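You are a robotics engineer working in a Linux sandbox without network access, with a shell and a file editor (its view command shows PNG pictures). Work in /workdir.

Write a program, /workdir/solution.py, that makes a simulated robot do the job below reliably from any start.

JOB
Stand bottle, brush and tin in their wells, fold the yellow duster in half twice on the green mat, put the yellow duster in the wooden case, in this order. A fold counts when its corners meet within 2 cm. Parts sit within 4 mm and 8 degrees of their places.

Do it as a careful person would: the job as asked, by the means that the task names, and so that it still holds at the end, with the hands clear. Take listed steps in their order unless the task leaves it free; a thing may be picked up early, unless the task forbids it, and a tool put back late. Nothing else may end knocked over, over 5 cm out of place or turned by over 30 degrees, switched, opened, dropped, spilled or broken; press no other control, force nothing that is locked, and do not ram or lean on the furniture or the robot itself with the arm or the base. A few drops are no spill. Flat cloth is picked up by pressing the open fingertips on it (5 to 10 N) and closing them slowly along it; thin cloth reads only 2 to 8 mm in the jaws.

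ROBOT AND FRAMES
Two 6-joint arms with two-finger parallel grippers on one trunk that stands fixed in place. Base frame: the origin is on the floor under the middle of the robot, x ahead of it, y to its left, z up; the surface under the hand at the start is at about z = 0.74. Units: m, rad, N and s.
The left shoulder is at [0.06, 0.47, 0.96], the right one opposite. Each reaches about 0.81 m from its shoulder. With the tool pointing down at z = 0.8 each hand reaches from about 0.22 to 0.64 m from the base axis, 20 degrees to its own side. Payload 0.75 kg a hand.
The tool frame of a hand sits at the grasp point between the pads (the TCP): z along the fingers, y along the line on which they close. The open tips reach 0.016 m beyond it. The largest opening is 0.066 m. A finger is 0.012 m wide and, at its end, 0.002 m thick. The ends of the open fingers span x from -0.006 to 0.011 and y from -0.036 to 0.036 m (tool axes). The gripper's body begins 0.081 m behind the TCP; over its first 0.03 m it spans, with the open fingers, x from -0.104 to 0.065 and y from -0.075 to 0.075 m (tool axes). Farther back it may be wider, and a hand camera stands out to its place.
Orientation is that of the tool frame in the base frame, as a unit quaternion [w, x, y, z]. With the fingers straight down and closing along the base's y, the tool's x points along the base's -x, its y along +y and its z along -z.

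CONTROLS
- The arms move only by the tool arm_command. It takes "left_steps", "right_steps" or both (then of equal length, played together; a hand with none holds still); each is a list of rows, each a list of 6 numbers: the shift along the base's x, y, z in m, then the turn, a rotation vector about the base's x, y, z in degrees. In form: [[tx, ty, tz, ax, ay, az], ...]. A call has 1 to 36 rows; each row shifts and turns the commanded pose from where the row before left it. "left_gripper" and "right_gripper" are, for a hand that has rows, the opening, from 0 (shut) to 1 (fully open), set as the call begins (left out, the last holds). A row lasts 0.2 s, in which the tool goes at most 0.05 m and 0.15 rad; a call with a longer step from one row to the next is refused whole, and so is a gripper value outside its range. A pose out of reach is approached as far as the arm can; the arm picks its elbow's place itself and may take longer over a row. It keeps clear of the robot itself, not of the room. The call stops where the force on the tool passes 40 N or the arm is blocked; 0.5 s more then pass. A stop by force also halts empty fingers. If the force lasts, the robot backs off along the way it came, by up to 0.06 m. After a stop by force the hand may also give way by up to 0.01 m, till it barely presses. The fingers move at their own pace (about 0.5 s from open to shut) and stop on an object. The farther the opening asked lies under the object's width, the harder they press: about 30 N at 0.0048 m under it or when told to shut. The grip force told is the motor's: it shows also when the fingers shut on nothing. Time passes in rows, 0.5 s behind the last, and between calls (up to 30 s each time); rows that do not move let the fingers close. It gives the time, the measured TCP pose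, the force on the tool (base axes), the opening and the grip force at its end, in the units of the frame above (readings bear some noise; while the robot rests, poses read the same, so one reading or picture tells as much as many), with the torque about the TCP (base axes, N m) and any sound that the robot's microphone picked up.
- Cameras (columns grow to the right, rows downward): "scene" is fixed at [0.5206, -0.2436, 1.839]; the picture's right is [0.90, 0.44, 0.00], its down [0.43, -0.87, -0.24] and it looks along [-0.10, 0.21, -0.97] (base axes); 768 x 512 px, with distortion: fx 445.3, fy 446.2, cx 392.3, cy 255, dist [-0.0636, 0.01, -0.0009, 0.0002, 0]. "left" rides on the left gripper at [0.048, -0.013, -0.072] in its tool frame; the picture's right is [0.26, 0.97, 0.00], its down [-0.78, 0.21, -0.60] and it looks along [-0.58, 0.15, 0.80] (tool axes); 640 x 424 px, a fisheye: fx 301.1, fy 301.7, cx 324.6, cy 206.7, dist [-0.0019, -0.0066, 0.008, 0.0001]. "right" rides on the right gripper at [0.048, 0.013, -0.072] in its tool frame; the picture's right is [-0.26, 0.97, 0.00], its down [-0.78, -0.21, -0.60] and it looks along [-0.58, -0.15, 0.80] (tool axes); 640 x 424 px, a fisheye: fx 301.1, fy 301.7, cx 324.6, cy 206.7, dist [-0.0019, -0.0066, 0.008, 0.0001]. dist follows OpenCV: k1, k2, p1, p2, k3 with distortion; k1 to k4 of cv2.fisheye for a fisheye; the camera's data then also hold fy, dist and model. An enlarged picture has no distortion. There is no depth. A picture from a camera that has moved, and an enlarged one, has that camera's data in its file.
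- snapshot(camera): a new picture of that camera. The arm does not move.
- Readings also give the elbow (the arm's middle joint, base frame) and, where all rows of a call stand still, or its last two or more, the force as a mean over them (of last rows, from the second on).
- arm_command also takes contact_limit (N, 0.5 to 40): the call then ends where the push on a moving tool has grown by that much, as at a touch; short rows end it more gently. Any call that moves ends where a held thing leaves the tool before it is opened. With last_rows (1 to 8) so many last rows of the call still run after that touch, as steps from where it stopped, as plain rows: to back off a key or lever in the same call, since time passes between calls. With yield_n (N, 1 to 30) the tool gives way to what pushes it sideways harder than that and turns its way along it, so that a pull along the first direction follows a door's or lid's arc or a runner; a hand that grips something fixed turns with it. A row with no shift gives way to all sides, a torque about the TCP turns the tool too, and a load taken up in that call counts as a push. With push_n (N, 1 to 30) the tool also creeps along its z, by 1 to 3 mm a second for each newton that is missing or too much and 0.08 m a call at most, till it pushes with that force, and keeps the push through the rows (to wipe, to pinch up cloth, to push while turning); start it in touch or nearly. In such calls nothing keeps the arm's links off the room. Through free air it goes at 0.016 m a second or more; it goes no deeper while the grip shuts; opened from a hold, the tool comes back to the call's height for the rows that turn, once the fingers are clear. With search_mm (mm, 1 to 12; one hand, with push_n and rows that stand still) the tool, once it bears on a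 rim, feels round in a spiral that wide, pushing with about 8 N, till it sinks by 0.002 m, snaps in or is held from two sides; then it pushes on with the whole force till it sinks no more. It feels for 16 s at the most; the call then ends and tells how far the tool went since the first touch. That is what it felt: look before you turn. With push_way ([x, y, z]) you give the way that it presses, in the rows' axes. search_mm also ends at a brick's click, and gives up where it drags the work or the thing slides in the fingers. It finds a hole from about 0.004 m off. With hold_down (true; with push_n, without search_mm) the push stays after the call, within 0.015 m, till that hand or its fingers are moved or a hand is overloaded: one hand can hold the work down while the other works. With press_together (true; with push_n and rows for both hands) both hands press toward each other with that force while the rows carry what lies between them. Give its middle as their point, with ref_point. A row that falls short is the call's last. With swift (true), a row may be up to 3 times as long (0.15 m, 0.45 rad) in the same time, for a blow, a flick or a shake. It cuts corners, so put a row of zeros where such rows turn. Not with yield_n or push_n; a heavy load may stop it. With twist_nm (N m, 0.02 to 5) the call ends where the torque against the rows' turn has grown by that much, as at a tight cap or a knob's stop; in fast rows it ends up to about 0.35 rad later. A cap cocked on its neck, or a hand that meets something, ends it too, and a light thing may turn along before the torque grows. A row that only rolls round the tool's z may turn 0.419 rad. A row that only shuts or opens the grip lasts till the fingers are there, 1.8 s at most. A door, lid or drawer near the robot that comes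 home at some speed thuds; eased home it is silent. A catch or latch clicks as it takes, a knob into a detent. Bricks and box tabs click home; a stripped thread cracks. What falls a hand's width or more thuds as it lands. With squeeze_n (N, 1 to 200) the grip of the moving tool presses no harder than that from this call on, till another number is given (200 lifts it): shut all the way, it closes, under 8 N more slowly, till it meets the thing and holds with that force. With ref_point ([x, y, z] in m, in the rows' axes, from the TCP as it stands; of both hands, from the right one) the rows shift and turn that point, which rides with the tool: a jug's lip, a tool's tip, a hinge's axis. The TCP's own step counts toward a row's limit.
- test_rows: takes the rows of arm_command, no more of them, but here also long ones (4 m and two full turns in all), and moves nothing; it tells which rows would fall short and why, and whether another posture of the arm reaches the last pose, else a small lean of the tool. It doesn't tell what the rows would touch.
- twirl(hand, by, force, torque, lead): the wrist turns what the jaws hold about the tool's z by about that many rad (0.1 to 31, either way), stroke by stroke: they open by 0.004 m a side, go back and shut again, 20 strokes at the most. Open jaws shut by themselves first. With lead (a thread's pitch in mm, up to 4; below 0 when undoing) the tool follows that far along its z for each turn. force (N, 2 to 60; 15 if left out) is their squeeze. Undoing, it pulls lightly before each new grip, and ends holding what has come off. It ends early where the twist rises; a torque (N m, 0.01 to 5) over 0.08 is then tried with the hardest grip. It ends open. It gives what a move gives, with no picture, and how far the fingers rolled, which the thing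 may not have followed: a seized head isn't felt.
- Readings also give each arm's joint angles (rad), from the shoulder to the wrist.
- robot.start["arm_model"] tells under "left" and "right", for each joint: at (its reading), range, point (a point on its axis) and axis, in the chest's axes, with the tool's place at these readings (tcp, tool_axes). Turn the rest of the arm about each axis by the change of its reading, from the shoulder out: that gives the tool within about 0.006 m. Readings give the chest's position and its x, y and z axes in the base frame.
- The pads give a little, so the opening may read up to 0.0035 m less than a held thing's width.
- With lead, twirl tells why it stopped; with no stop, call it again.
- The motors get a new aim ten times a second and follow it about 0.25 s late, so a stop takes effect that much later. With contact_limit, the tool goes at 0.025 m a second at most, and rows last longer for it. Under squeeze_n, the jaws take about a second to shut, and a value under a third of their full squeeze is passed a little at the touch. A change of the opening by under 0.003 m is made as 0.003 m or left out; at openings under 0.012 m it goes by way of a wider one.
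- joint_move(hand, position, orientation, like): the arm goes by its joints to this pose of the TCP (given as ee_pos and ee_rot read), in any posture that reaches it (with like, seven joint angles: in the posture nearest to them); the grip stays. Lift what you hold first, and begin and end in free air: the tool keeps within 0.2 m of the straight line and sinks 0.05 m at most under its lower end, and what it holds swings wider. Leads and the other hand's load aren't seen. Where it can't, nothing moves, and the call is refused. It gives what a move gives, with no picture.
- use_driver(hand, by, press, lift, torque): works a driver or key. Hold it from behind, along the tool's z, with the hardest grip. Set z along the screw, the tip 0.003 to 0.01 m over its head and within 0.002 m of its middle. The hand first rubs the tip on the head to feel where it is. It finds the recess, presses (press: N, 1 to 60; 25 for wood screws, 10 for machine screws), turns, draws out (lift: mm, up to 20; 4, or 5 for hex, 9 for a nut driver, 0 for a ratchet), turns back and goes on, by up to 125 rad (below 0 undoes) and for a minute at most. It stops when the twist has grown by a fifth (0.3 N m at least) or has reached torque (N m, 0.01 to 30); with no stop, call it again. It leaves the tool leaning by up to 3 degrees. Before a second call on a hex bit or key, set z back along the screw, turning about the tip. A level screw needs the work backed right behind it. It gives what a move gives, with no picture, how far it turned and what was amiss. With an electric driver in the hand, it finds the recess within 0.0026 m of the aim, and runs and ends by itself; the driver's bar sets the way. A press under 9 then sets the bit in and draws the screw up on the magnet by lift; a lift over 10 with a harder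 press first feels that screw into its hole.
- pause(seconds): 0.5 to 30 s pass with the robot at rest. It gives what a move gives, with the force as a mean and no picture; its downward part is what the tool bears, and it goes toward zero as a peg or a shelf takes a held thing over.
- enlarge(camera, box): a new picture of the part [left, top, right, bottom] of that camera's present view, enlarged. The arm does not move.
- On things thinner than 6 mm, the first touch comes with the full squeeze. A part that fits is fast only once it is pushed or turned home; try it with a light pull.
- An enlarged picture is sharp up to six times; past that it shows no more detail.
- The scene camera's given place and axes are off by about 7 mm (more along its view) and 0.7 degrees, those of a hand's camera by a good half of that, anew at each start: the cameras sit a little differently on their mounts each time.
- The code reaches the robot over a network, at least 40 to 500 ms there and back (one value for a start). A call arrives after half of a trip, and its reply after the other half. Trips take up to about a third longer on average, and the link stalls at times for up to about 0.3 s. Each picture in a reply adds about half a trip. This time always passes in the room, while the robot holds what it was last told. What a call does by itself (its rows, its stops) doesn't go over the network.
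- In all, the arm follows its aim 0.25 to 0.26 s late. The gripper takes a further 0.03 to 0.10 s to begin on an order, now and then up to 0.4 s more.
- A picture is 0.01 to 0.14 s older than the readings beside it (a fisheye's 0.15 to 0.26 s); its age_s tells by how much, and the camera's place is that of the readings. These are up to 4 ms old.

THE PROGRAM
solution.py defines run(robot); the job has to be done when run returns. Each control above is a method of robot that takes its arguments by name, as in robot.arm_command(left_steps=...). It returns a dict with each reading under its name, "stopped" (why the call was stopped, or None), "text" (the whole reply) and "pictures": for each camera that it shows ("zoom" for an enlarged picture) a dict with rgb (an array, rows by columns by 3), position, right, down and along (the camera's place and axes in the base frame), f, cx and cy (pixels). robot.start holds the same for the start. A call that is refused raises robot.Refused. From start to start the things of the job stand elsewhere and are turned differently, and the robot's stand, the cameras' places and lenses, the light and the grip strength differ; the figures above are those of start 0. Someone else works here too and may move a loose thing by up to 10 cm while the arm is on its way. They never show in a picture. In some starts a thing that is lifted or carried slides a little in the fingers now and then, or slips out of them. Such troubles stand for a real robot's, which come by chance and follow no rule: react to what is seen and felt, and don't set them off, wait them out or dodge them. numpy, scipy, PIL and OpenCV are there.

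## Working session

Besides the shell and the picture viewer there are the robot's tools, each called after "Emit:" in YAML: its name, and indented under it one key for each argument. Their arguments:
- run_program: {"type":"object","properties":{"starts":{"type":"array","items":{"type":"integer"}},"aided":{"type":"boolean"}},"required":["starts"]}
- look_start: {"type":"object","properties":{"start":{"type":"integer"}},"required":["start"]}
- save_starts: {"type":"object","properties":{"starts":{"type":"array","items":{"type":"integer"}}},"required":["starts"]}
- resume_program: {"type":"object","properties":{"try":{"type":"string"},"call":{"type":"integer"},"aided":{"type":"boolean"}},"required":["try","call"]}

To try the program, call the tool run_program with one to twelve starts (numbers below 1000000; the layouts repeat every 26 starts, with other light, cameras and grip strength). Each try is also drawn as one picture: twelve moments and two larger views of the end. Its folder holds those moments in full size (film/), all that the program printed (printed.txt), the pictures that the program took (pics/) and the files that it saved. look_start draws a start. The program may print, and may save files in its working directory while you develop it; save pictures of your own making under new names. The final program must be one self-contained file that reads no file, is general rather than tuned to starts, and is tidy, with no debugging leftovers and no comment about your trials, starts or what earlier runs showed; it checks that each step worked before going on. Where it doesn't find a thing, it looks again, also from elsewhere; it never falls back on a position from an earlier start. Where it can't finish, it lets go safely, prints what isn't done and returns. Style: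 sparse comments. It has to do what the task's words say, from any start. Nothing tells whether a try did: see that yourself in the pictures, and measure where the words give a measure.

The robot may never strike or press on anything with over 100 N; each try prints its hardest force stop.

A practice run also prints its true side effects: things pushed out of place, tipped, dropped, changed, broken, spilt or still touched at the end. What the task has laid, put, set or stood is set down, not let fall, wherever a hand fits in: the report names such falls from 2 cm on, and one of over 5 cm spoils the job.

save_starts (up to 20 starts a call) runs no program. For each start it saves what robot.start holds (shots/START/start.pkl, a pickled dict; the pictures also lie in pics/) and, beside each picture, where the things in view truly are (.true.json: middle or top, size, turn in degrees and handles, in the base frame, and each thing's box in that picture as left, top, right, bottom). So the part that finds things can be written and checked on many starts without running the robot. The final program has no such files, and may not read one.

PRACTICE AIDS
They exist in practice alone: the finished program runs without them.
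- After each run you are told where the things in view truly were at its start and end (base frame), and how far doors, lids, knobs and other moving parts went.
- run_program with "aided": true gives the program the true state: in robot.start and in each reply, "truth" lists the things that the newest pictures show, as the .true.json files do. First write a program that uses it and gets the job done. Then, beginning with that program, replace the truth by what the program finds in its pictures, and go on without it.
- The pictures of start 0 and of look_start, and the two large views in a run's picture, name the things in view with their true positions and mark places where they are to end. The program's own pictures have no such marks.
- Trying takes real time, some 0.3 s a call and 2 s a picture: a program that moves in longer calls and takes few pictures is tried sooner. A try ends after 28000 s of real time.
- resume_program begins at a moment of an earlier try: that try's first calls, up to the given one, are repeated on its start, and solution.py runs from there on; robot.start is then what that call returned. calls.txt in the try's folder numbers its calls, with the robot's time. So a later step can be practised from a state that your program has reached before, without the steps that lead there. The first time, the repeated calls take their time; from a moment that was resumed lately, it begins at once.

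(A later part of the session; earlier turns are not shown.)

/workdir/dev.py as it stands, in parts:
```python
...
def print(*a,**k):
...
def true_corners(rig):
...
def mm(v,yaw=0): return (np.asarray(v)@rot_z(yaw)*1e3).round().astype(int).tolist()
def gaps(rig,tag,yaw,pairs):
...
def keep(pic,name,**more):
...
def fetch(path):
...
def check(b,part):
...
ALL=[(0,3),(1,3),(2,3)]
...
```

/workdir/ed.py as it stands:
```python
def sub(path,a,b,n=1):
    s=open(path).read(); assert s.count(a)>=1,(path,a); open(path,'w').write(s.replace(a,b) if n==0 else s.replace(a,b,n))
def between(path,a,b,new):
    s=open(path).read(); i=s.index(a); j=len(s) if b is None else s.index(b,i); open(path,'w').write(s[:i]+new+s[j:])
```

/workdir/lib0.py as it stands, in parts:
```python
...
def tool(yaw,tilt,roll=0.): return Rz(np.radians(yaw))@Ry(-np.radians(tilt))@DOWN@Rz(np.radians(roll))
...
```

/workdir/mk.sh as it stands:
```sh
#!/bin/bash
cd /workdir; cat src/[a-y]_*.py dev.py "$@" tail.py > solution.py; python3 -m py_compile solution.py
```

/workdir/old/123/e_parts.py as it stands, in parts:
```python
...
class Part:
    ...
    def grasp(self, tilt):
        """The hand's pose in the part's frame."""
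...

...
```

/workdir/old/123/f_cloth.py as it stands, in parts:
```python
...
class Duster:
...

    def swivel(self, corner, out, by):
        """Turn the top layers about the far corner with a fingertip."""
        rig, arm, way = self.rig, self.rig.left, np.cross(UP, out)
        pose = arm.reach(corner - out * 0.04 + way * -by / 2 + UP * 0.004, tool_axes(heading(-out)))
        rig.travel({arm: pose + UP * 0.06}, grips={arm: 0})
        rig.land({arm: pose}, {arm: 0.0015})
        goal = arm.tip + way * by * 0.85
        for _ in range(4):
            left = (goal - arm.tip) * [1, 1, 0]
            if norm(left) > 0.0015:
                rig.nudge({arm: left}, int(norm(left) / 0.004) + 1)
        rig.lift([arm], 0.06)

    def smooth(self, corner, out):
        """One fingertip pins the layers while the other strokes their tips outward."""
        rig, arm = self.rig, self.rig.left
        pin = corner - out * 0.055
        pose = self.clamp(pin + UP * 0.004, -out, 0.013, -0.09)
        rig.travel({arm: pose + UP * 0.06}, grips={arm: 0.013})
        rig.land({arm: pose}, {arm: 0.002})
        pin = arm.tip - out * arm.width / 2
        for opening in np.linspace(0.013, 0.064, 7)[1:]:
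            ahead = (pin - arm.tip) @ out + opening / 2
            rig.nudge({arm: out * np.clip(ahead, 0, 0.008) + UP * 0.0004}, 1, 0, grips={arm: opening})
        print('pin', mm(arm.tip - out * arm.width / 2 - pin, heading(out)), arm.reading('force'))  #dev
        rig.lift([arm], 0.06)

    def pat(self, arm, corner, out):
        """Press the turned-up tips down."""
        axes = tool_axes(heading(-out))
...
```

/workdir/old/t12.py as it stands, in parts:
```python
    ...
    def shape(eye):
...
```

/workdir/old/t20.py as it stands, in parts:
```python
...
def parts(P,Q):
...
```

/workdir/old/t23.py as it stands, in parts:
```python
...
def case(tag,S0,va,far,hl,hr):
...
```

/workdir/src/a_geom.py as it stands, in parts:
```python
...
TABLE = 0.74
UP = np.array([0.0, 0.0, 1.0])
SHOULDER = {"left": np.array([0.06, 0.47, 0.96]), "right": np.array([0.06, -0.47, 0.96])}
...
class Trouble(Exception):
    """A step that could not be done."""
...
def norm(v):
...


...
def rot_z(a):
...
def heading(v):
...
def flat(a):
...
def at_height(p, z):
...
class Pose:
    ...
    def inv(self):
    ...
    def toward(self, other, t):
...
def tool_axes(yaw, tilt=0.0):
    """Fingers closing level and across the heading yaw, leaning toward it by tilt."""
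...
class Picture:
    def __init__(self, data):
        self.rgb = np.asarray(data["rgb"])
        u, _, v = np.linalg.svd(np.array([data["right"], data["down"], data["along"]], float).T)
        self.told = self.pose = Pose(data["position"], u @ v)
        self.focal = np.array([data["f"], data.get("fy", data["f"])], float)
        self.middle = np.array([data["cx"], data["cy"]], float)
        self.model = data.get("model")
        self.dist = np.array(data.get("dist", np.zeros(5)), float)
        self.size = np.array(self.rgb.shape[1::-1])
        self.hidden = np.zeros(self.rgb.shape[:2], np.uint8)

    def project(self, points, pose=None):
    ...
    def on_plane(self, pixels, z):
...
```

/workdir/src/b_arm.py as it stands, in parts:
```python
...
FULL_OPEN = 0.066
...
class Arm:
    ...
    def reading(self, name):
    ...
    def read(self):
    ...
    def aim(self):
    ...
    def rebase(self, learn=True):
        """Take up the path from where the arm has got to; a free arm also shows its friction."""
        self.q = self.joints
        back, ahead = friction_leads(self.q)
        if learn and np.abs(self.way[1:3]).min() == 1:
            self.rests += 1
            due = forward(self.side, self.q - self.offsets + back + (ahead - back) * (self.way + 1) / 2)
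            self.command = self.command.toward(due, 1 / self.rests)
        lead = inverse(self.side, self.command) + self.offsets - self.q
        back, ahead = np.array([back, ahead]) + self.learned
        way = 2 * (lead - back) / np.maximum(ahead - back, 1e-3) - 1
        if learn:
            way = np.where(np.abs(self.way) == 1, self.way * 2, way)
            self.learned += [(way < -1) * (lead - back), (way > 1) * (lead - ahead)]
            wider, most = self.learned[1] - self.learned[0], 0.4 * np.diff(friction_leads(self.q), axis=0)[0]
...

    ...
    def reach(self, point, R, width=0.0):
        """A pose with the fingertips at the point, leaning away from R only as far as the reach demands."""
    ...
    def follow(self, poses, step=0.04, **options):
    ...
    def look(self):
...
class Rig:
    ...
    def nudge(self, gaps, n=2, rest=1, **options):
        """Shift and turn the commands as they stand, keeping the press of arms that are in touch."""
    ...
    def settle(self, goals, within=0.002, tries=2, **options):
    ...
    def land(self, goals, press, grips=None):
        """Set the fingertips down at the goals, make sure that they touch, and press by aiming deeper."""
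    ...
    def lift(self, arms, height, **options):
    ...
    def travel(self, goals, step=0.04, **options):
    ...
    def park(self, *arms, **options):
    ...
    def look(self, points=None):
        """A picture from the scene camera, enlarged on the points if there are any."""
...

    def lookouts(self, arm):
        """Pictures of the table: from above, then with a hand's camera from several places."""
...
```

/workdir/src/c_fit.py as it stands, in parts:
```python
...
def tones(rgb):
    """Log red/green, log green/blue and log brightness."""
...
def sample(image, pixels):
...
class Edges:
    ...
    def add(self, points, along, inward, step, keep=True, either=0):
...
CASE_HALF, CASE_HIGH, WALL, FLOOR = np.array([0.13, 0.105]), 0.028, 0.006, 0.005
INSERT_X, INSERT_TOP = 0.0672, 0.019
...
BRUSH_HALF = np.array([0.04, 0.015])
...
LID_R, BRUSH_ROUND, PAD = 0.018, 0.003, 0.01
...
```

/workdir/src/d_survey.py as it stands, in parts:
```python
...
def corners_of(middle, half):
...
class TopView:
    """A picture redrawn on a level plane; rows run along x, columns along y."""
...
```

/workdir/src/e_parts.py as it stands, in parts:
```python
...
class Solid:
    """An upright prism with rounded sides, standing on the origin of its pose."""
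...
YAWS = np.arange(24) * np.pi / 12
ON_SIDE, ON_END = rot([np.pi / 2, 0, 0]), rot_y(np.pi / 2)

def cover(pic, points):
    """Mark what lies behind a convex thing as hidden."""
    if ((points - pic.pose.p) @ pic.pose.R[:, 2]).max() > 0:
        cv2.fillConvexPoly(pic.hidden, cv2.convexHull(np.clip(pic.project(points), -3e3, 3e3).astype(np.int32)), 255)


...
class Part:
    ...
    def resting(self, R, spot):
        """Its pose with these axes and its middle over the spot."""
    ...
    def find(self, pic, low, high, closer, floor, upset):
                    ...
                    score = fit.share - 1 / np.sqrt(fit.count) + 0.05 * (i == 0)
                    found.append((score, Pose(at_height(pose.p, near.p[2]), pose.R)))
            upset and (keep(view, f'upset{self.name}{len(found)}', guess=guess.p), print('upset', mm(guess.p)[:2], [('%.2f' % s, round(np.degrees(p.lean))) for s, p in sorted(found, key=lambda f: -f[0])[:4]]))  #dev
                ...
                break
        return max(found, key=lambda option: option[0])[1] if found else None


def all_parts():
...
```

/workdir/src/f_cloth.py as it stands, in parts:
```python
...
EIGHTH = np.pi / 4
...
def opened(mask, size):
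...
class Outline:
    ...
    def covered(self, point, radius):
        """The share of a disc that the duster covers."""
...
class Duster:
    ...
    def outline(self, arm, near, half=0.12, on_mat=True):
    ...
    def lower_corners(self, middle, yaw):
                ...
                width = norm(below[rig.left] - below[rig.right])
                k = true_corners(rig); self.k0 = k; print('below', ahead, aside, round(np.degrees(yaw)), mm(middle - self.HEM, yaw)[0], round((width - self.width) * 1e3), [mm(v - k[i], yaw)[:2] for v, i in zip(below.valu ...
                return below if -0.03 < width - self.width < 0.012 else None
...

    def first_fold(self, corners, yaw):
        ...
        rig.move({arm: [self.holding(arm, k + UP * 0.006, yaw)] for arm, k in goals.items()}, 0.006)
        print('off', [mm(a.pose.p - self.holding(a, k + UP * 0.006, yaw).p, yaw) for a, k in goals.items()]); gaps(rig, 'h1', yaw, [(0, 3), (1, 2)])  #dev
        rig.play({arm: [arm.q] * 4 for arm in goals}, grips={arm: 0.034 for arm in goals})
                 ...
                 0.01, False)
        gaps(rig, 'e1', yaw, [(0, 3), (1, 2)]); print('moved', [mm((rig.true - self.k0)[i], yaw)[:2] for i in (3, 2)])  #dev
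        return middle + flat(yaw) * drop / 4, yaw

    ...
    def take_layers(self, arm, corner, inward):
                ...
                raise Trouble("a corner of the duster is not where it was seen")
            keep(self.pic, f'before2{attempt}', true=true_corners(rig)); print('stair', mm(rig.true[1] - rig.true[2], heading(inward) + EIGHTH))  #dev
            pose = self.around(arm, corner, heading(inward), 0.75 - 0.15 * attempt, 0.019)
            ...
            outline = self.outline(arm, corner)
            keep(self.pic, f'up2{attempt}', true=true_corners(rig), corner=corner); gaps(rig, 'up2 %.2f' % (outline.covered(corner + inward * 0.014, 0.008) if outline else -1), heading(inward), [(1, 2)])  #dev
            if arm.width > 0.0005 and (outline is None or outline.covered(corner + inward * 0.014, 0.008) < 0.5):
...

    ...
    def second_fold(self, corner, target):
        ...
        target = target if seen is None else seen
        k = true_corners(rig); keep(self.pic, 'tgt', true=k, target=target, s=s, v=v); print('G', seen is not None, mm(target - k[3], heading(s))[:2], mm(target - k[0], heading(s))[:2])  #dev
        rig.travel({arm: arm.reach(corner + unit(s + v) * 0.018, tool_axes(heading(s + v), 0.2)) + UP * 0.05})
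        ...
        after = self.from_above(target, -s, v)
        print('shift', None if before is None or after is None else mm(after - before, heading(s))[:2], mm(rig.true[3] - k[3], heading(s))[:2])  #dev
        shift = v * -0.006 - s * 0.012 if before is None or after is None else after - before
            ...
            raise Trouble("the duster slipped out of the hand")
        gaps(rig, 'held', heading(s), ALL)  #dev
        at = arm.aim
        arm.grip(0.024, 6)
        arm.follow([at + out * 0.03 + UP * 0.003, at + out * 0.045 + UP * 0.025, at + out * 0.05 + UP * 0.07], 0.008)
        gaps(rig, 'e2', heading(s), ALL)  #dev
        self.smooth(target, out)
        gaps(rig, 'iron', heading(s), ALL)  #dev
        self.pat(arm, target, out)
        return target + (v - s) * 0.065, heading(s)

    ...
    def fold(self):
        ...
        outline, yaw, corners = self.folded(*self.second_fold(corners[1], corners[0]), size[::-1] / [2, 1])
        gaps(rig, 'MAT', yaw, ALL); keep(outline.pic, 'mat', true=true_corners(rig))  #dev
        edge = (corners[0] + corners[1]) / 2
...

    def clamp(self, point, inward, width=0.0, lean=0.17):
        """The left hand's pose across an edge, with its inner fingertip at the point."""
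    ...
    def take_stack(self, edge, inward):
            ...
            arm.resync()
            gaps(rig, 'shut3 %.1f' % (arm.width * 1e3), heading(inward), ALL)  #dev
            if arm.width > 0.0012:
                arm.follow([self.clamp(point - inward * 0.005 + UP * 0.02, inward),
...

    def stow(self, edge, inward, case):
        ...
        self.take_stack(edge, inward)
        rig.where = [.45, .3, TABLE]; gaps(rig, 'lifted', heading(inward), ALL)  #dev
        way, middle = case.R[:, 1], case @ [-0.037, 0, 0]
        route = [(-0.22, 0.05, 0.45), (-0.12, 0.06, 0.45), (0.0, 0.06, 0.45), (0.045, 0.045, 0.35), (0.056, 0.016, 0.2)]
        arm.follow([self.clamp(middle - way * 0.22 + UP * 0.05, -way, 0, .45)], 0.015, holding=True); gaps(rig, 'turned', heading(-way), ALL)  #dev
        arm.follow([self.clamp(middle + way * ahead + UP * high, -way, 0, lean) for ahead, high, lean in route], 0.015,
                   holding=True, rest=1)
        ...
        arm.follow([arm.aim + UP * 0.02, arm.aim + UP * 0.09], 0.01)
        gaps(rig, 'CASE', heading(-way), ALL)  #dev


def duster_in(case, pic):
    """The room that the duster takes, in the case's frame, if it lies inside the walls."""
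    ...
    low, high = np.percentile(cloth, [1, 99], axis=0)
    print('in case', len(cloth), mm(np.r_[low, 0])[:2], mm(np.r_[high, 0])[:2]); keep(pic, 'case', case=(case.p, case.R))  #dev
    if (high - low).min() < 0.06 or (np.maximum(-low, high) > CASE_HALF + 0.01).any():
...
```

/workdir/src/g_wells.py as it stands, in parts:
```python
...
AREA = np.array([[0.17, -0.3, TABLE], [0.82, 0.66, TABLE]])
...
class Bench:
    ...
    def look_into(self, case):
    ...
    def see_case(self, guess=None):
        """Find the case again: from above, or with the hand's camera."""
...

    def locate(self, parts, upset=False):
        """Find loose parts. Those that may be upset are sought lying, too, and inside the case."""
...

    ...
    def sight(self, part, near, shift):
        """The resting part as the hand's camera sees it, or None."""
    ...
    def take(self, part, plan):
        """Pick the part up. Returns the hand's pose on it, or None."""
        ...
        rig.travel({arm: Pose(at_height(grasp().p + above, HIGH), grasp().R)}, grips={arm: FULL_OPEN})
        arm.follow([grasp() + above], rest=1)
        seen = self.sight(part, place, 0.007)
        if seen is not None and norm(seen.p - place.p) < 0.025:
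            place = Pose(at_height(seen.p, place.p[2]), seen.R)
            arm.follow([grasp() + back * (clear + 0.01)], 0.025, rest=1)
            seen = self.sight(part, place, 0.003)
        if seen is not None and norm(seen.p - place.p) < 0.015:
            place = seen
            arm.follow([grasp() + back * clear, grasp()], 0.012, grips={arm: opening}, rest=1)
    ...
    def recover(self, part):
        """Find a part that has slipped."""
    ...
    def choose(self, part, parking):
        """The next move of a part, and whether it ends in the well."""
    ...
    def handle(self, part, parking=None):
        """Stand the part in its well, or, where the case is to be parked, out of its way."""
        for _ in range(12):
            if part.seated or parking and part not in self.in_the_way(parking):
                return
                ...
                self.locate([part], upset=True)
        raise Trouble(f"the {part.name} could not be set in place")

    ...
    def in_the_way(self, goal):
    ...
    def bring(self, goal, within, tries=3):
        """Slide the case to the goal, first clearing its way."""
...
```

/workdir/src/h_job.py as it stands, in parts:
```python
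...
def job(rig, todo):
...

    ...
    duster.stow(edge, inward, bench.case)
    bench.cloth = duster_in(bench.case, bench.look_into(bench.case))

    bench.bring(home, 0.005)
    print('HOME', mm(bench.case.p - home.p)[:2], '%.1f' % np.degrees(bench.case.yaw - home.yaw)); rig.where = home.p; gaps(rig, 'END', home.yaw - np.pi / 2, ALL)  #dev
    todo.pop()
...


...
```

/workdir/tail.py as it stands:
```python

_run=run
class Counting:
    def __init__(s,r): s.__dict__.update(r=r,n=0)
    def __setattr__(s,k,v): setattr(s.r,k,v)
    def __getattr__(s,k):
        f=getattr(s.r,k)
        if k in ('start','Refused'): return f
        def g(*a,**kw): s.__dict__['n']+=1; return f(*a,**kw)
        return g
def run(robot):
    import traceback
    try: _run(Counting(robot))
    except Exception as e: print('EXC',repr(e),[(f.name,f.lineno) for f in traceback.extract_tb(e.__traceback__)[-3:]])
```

View /workdir/v/a.png

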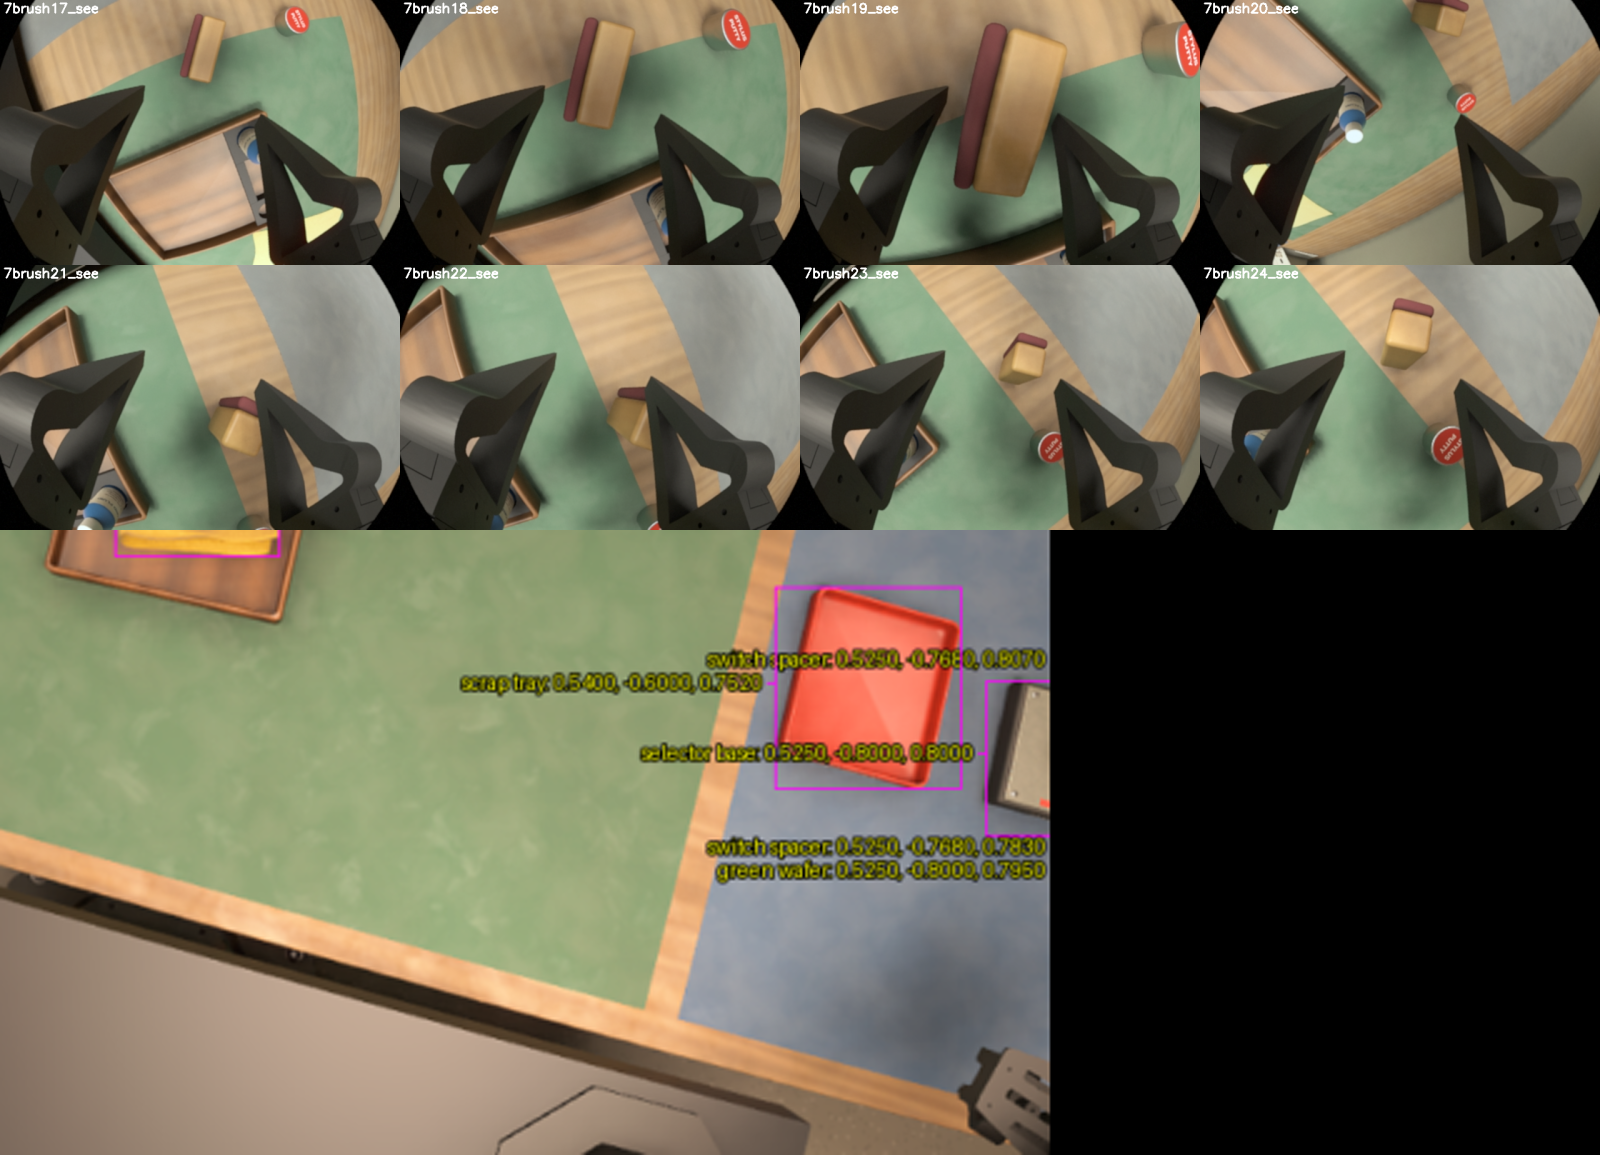

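```bash
cd /workdir && mkdir -p old/125 && cp src/* old/125/ && python3 - <<'E'
from ed import *
# A
sub('src/b_arm.py','''            self.command = self.command.toward(due, 1 / self.rests)
''','''            if norm(self.command.p - due.p) > 0.025:
                print('OFFSET', mm(self.command.p - due.p))  #dev
                self.rests = 1
            self.command = self.command.toward(due, 1 / self.rests)
''')
# D
between('src/b_arm.py','    def lookouts(self, arm):',None,'''    def lookouts(self, arm, near=None):
        """Pictures of the table: from above, then with a hand's camera from several places. With near, from there first."""
        places = [np.array([x, y * arm.sign, TABLE]) for y in (0.25, 0.45, 0.05) for x in (0.32, 0.52)]
        for place in [near] * (near is not None) + [None] + places:
            if place is None:
                self.park()
                yield self.look()
            else:
                axes = tool_axes(heading(place - SHOULDER[arm.side]))
                self.travel({arm: arm.reach(at_height(place, TABLE + 0.2), axes)}, grips={arm: FULL_OPEN}, rest=1)
                yield arm.look()
''')
sub('src/a_geom.py','''        self.hidden = np.zeros(self.rgb.shape[:2], np.uint8)
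''','''        self.hidden, self.tool = np.zeros(self.rgb.shape[:2], np.uint8), None
''')
between('src/g_wells.py','    def locate(self','            keep(pic','''    def locate(self, parts, upset=False, near=None):
        """Find loose parts. Those that may be upset are sought lying, too, and inside the case."""
        rig = self.rig
        for part in parts:
            part.pose = None
        for i, pic in enumerate(rig.lookouts(self.arm, near)):
            low, high = (np.maximum(pic.tool.p - 0.2, AREA[0]), np.minimum(pic.tool.p + 0.25, AREA[1])) if pic.tool else AREA
            closer = lambda point: pic if pic.tool else rig.look(corners_of(point + UP * 0.04, 0.08 if upset else 0.06))
''')
between('src/g_wells.py','        for _ in range(12):\n            if part.seated or parking','        raise Trouble(f"the {part.name} could not','''        misses = 0
        for _ in range(14):
            if part.seated or parking and part not in self.in_the_way(parking):
                return
            plan, to_well = self.choose(part, parking)
            hand = self.take(part, plan)
            misses = misses + 1 if hand is None else 0
            try:
                if hand is None:
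                    part.pose = None
                else:
                    (self.insert if to_well else self.put_down)(part, plan.goal, hand)
            except Slipped:
                print('SLIPPED', check(self, part))  #dev
                self.recover(part)
            if part.pose is None:
                self.see_case()
                self.locate([part], True, plan.place.p if misses and misses % 2 == 0 else None)
''')
# B
sub('src/g_wells.py','''        arm.follow([grasp() + above], rest=1)
''','''        arm.follow([grasp() + above], rest=1)
        rig.settle({arm: grasp() + above}, 0.015)
''')
sub('src/g_wells.py','''            seen = self.sight(part, place, 0.003)
        if seen is not None and norm(seen.p - place.p) < 0.015:
''','''            seen = self.sight(part, place, 0.003)
        if seen is not None and norm(seen.p - place.p) < 0.015 and norm(arm.pose.p - arm.aim.p) < 0.015:
''')
# C
sub('src/e_parts.py','''def cover(pic, points):
    """Mark what lies behind a convex thing as hidden."""
    if ((points - pic.pose.p) @ pic.pose.R[:, 2]).max() > 0:
        cv2.fillConvexPoly(pic.hidden, cv2.convexHull(np.clip(pic.project(points), -3e3, 3e3).astype(np.int32)), 255)
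''','''def silhouette(pic, points):
    """Where a convex thing shows in the picture."""
    mask = np.zeros_like(pic.hidden)
    if ((points - pic.pose.p) @ pic.pose.R[:, 2]).max() > 0:
        cv2.fillConvexPoly(mask, cv2.convexHull(np.clip(pic.project(points), -3e3, 3e3).astype(np.int32)), 255)
    return mask > 0


def cover(pic, points):
    pic.hidden[silhouette(pic, points)] = 255


def pad_misfit(pic, pose):
    """The share of the brush's picture where its dark red pad is missing, or shows though it should not."""
    pad, wood, around = (silhouette(pic, pose @ corners_of(UP * (low + high) / 2, np.r_[BRUSH_HALF + more, (high - low) / 2]))
                         for low, high, more in [(0, PAD, 0), (PAD, 0.038, 0), (-0.01, 0.048, 0.01)])
    if (pose.inv() @ pic.pose.p)[2] > PAD:
        pad &= ~wood
    red, warm, _ = tones(pic.rgb).transpose(2, 0, 1)
    return ((red - warm > 0.4) != pad)[around & (pic.hidden == 0)].sum() / max((pad | wood).sum(), 1)
''')
sub('src/e_parts.py','''                    found.append((score,''','''                    score -= 1.5 * pad_misfit(view, fit.pose) if upset and not self.round else 0
                    found.append((score,''')
# E
between('src/f_cloth.py','def duster_in(',None,'''    def swivel(self, corner, out, by):
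        """Turn the top layers about the far corner with a fingertip."""
        rig, arm, way = self.rig, self.rig.left, np.cross(UP, out)
        pose = arm.reach(corner - out * 0.045 - way * by / 2 + UP * 0.004, tool_axes(heading(out)))
        rig.travel({arm: pose + UP * 0.07}, grips={arm: 0})
        rig.land({arm: pose}, {arm: 0.0015})
        goal = arm.tip + way * by * 0.85
        for _ in range(4):
            left = (goal - arm.tip) * [1, 1, 0]
            if norm(left) > 0.0015:
                rig.nudge({arm: left}, int(norm(left) / 0.004) + 1)
        print('swiv', mm(arm.tip - goal, heading(out)), '%.0f' % arm.reading('force')[2])  #dev
        rig.lift([arm], 0.07)


def duster_in(case, pic):
    """The duster's points in the case's frame, if it lies inside the walls."""
    view = TopView(pic, case.p - 0.2, case.p + 0.2, TABLE + FLOOR + 0.004, 0.001)
    red, warm, _ = sample(tones(cv2.GaussianBlur(pic.rgb, (0, 0), 1)), view.pixels).transpose(2, 0, 1)
    points = case.inv() @ view.points
    yellow = opened(view.seen & (sample(pic.hidden, view.pixels) == 0) & (warm > 1.2 * red + 0.1) & (red > 0), 3)
    labels = cv2.connectedComponents((yellow & (points[..., 0] < INSERT_X)).astype(np.uint8))[1]
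    cloth = points[labels == np.bincount(labels.ravel(), labels.ravel() > 0).argmax()] * labels.any()
    low, high = np.percentile(cloth[:, :2], [1, 99], axis=0)
    print('in case', len(cloth), mm(np.r_[low, 0])[:2], mm(np.r_[high, 0])[:2]); keep(pic, 'case', case=(case.p, case.R))  #dev
    if (high - low).min() < 0.06 or (np.maximum(-low, high) > CASE_HALF + 0.01).any():
        return None
    return cloth
''')
sub('src/f_cloth.py','''        gaps(rig, 'CASE', heading(-way), ALL)  #dev


    def swivel''','''        gaps(rig, 'CASE', heading(-way), ALL)  #dev

    def swivel''')
sub('src/f_cloth.py',"""        rig.where = [.45, .3, TABLE]; gaps(rig, 'lifted', heading(inward), ALL)  #dev
""","""        rig.where = [.45, .3, TABLE]  #dev
""")
sub('src/f_cloth.py',"""        arm.follow([self.clamp(middle - way * 0.22 + UP * 0.05, -way, 0, .45)], 0.015, holding=True); gaps(rig, 'turned', heading(-way), ALL)  #dev
""","")
sub('src/f_cloth.py',"""            gaps(rig, 'shut3 %.1f' % (arm.width * 1e3), heading(inward), ALL)  #dev
""","""            print('shut3 %.1f' % (arm.width * 1e3))  #dev
""")
sub('src/f_cloth.py',"""        gaps(rig, 'held', heading(s), ALL)  #dev
""","")
sub('src/f_cloth.py',"""        gaps(rig, 'iron', heading(s), ALL)  #dev
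""","")
sub('src/f_cloth.py',"""        gaps(rig, 'e2', heading(s), ALL)  #dev
""","")
sub('src/f_cloth.py',"""; gaps(rig, 'h1', yaw, [(0, 3), (1, 2)])  #dev""","  #dev")
sub('src/f_cloth.py',"""; print('moved', [mm((rig.true - self.k0)[i], yaw)[:2] for i in (3, 2)])  #dev""","  #dev")
sub('src/f_cloth.py',"""k = true_corners(rig); self.k0 = k; print('below', ahead, aside, round(np.degrees(yaw)), mm(middle - self.HEM, yaw)[0], round((width - self.width) * 1e3), [mm(v - k[i], yaw)[:2] for v, i in zip(below.values(), (3, 2))])""","""print('below', ahead, aside, round(np.degrees(yaw)), round((width - self.width) * 1e3))""")
sub('src/f_cloth.py',"""keep(self.pic, f'before2{attempt}', true=true_corners(rig)); print('stair', mm(rig.true[1] - rig.true[2], heading(inward) + EIGHTH))""","""keep(self.pic, f'before2{attempt}')""")
sub('src/f_cloth.py',"""keep(self.pic, f'up2{attempt}', true=true_corners(rig), corner=corner); gaps(rig, 'up2 %.2f' % (outline.covered(corner + inward * 0.014, 0.008) if outline else -1), heading(inward), [(1, 2)])""","""keep(self.pic, f'up2{attempt}', corner=corner); print('up2 %.2f' % (outline.covered(corner + inward * 0.014, 0.008) if outline else -1))""")
sub('src/f_cloth.py',"""k = true_corners(rig); keep(self.pic, 'tgt', true=k, target=target, s=s, v=v); print('G', seen is not None, mm(target - k[3], heading(s))[:2], mm(target - k[0], heading(s))[:2])""","""keep(self.pic, 'tgt', target=target, s=s, v=v); print('G', seen is not None)""")
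sub('src/f_cloth.py',""", mm(rig.true[3] - k[3], heading(s))[:2])  #dev""",")  #dev")
sub('src/f_cloth.py',"keep(outline.pic, 'mat', true=true_corners(rig))","keep(outline.pic, 'mat', true=getattr(rig, 'true', 0))")
sub('src/h_job.py','''    bench.cloth = duster_in(bench.case, bench.look_into(bench.case))

    bench.bring(home, 0.005)
''','''    pic = bench.look_into(bench.case); cloth = duster_in(bench.case, pic); keep(pic, 'case0', case=(bench.case.p, bench.case.R), true=getattr(rig, 'true', 0))
    low, high = np.percentile(cloth[:, :2], [1, 99], axis=0)
    duster.swivel(bench.case @ [high[0], low[1], FLOOR], flat(bench.case.yaw - EIGHTH), -0.013)
    gaps(rig, 'SW', bench.case.yaw - np.pi / 2, ALL); pic = bench.look_into(bench.case); keep(pic, 'case1', case=(bench.case.p, bench.case.R), true=getattr(rig, 'true', 0))  #dev
    bench.cloth = Solid(Pose(np.r_[(low + high) / 2, 0]), (high - low) / 2, 0.02)

    bench.bring(home, 0.015)
''')
E
grep -n "end = target" src/f_cloth.py old/123/f_cloth.py
cat > t24.py <<'E'
exec(open('base.py').read())
part=all_parts()[1]
for f in sorted(glob.glob('runs/12[45]_start*/upsetbrush*.pkl')):
    view,d=fetch(f); g=d['guess']; found=[]
    spot=view.on_plane(view.project(g+UP*.038),TABLE+.03)
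    tries=[(part.resting(rot_z(y)@R,at_height(spot,TABLE)),.012,.2) for y in YAWS[::2] for R in (np.eye(3),ON_SIDE,ON_SIDE@ON_SIDE,ON_END)]
    for near,shift,turn in tries:
        fit,pose=part.spot(view,near,shift,turn,.003)
        if fit.share>.4 and fit.count>14: found.append((fit.share-1/np.sqrt(fit.count),pad_misfit(view,fit.pose),round(np.degrees(pose.lean)),round(np.degrees(heading(pose.R[:,2]))),round(pose.R[2,0])))
    found.sort(key=lambda f:-(f[0]-1.5*f[1])); seen=set(); out=[]
    for x in found:
        k=(x[2],round(x[3]/45) if x[2]==90 else 0,x[4])
        if k not in seen: seen.add(k); out.append('%.2f-%.2f %d/%d/%d'%x)
    print(f[5:],out[:4])
E
time python3 t24.py
```

```text
src/f_cloth.py:355:        end = target - s * (0.009 - 1.13 * shift @ s) + v * (0.022 - 1.7 * shift @ s) + UP * 0.03
124_start10/upsetbrush19.pkl ['0.76-0.10 90/14/0', '0.57-0.30 0/0/0', '0.38-0.50 90/-165/0', '0.57-0.93 180/-166/0']
124_start10/upsetbrush3.pkl ['0.26-0.06 0/0/0', '0.26-0.83 180/-89/0']
124_start18/upsetbrush19.pkl ['0.87-0.02 0/0/0', '0.43-0.20 90/178/-1', '0.43-0.25 90/87/0', '0.44-0.28 90/-92/0']
124_start18/upsetbrush20.pkl ['0.84-0.02 0/0/0', '0.43-0.20 90/177/-1', '0.44-0.28 90/-92/0', '0.38-0.26 90/88/0']
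124_start5/upsetbrush16.pkl ['0.57-0.02 90/-78/0', '0.48-0.29 0/0/0', '0.58-0.57 90/102/0', '0.31-0.84 180/-68/0']
124_start5/upsetbrush18.pkl ['0.32-0.23 90/0/0']
124_start5/upsetbrush26.pkl ['0.40-0.03 0/0/0', '0.58-0.24 90/180/0', '0.38-0.92 180/0/0']
124_start7/upsetbrush10.pkl ['0.86-0.10 90/-50/-1', '0.41-0.31 0/0/0', '0.74-0.59 90/130/-1', '0.40-0.61 90/-141/-1']
124_start7/upsetbrush13.pkl ['0.91-0.08 90/-34/0', '0.75-0.28 0/0/0', '0.54-0.51 90/146/0', '0.75-1.00 180/-34/0']
125_start44/upsetbrush14.pkl ['0.76-0.04 90/169/0', '0.79-0.28 0/0/0', '0.34-0.09 90/169/-1', '0.79-0.62 180/-10/0']
125_start44/upsetbrush15.pkl ['0.76-0.04 90/169/0', '0.79-0.28 0/0/0', '0.35-0.09 90/169/-1', '0.78-0.62 180/-10/0']
125_start44/upsetbrush21.pkl ['0.81-0.04 90/170/0', '0.39-0.10 90/168/-1', '0.45-0.28 0/0/0', '0.63-0.55 90/-10/0']
real	1m40.648s
user	1m43.792s
sys	0m6.069s
```

```bash
cd /workdir && grep -n "1.13" old/123/f_cloth.py | cut -c1-220; grep -n "0.055 + v" -A3 old/123/f_cloth.py | cut -c1-200; python3 - <<'E'
from ed import *
sub('src/e_parts.py','''        return max(found, key=lambda option: option[0])[1] if found else None
''','''        score, pose = max(found, key=lambda option: option[0], default=(0, None))
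        return pose if not upset or score > 0.45 else None
''')
E
```

```text
335:        ends = [(0.014 - 1.13 * shift @ s, 0.015 - 1.7 * shift @ s, 0.03)]
334:                                target - s * 0.055 + v * 0.038 + UP * 0.035, s, v, 0.8)
335-        ends = [(0.014 - 1.13 * shift @ s, 0.015 - 1.7 * shift @ s, 0.03)]
336-        arm.follow(route, 0.015)
337-        arm.follow([clear_of_table(on_tips(target - s * a + v * b + UP * h, route[-1].R), 0.006) for a, b, h in ends], 0.005, rest=1)
```

```bash
cd /workdir && sed -i 's/s \* (0.009 - 1.13 \* shift @ s) + v \* (0.022 - 1.7/s * (0.012 - 1.13 * shift @ s) + v * (0.019 - 1.7/' src/f_cloth.py && ./mk.sh && python3 -m pyflakes solution.py 2>&1 | head
```

```text
python3.13: No module named pyflakes
```

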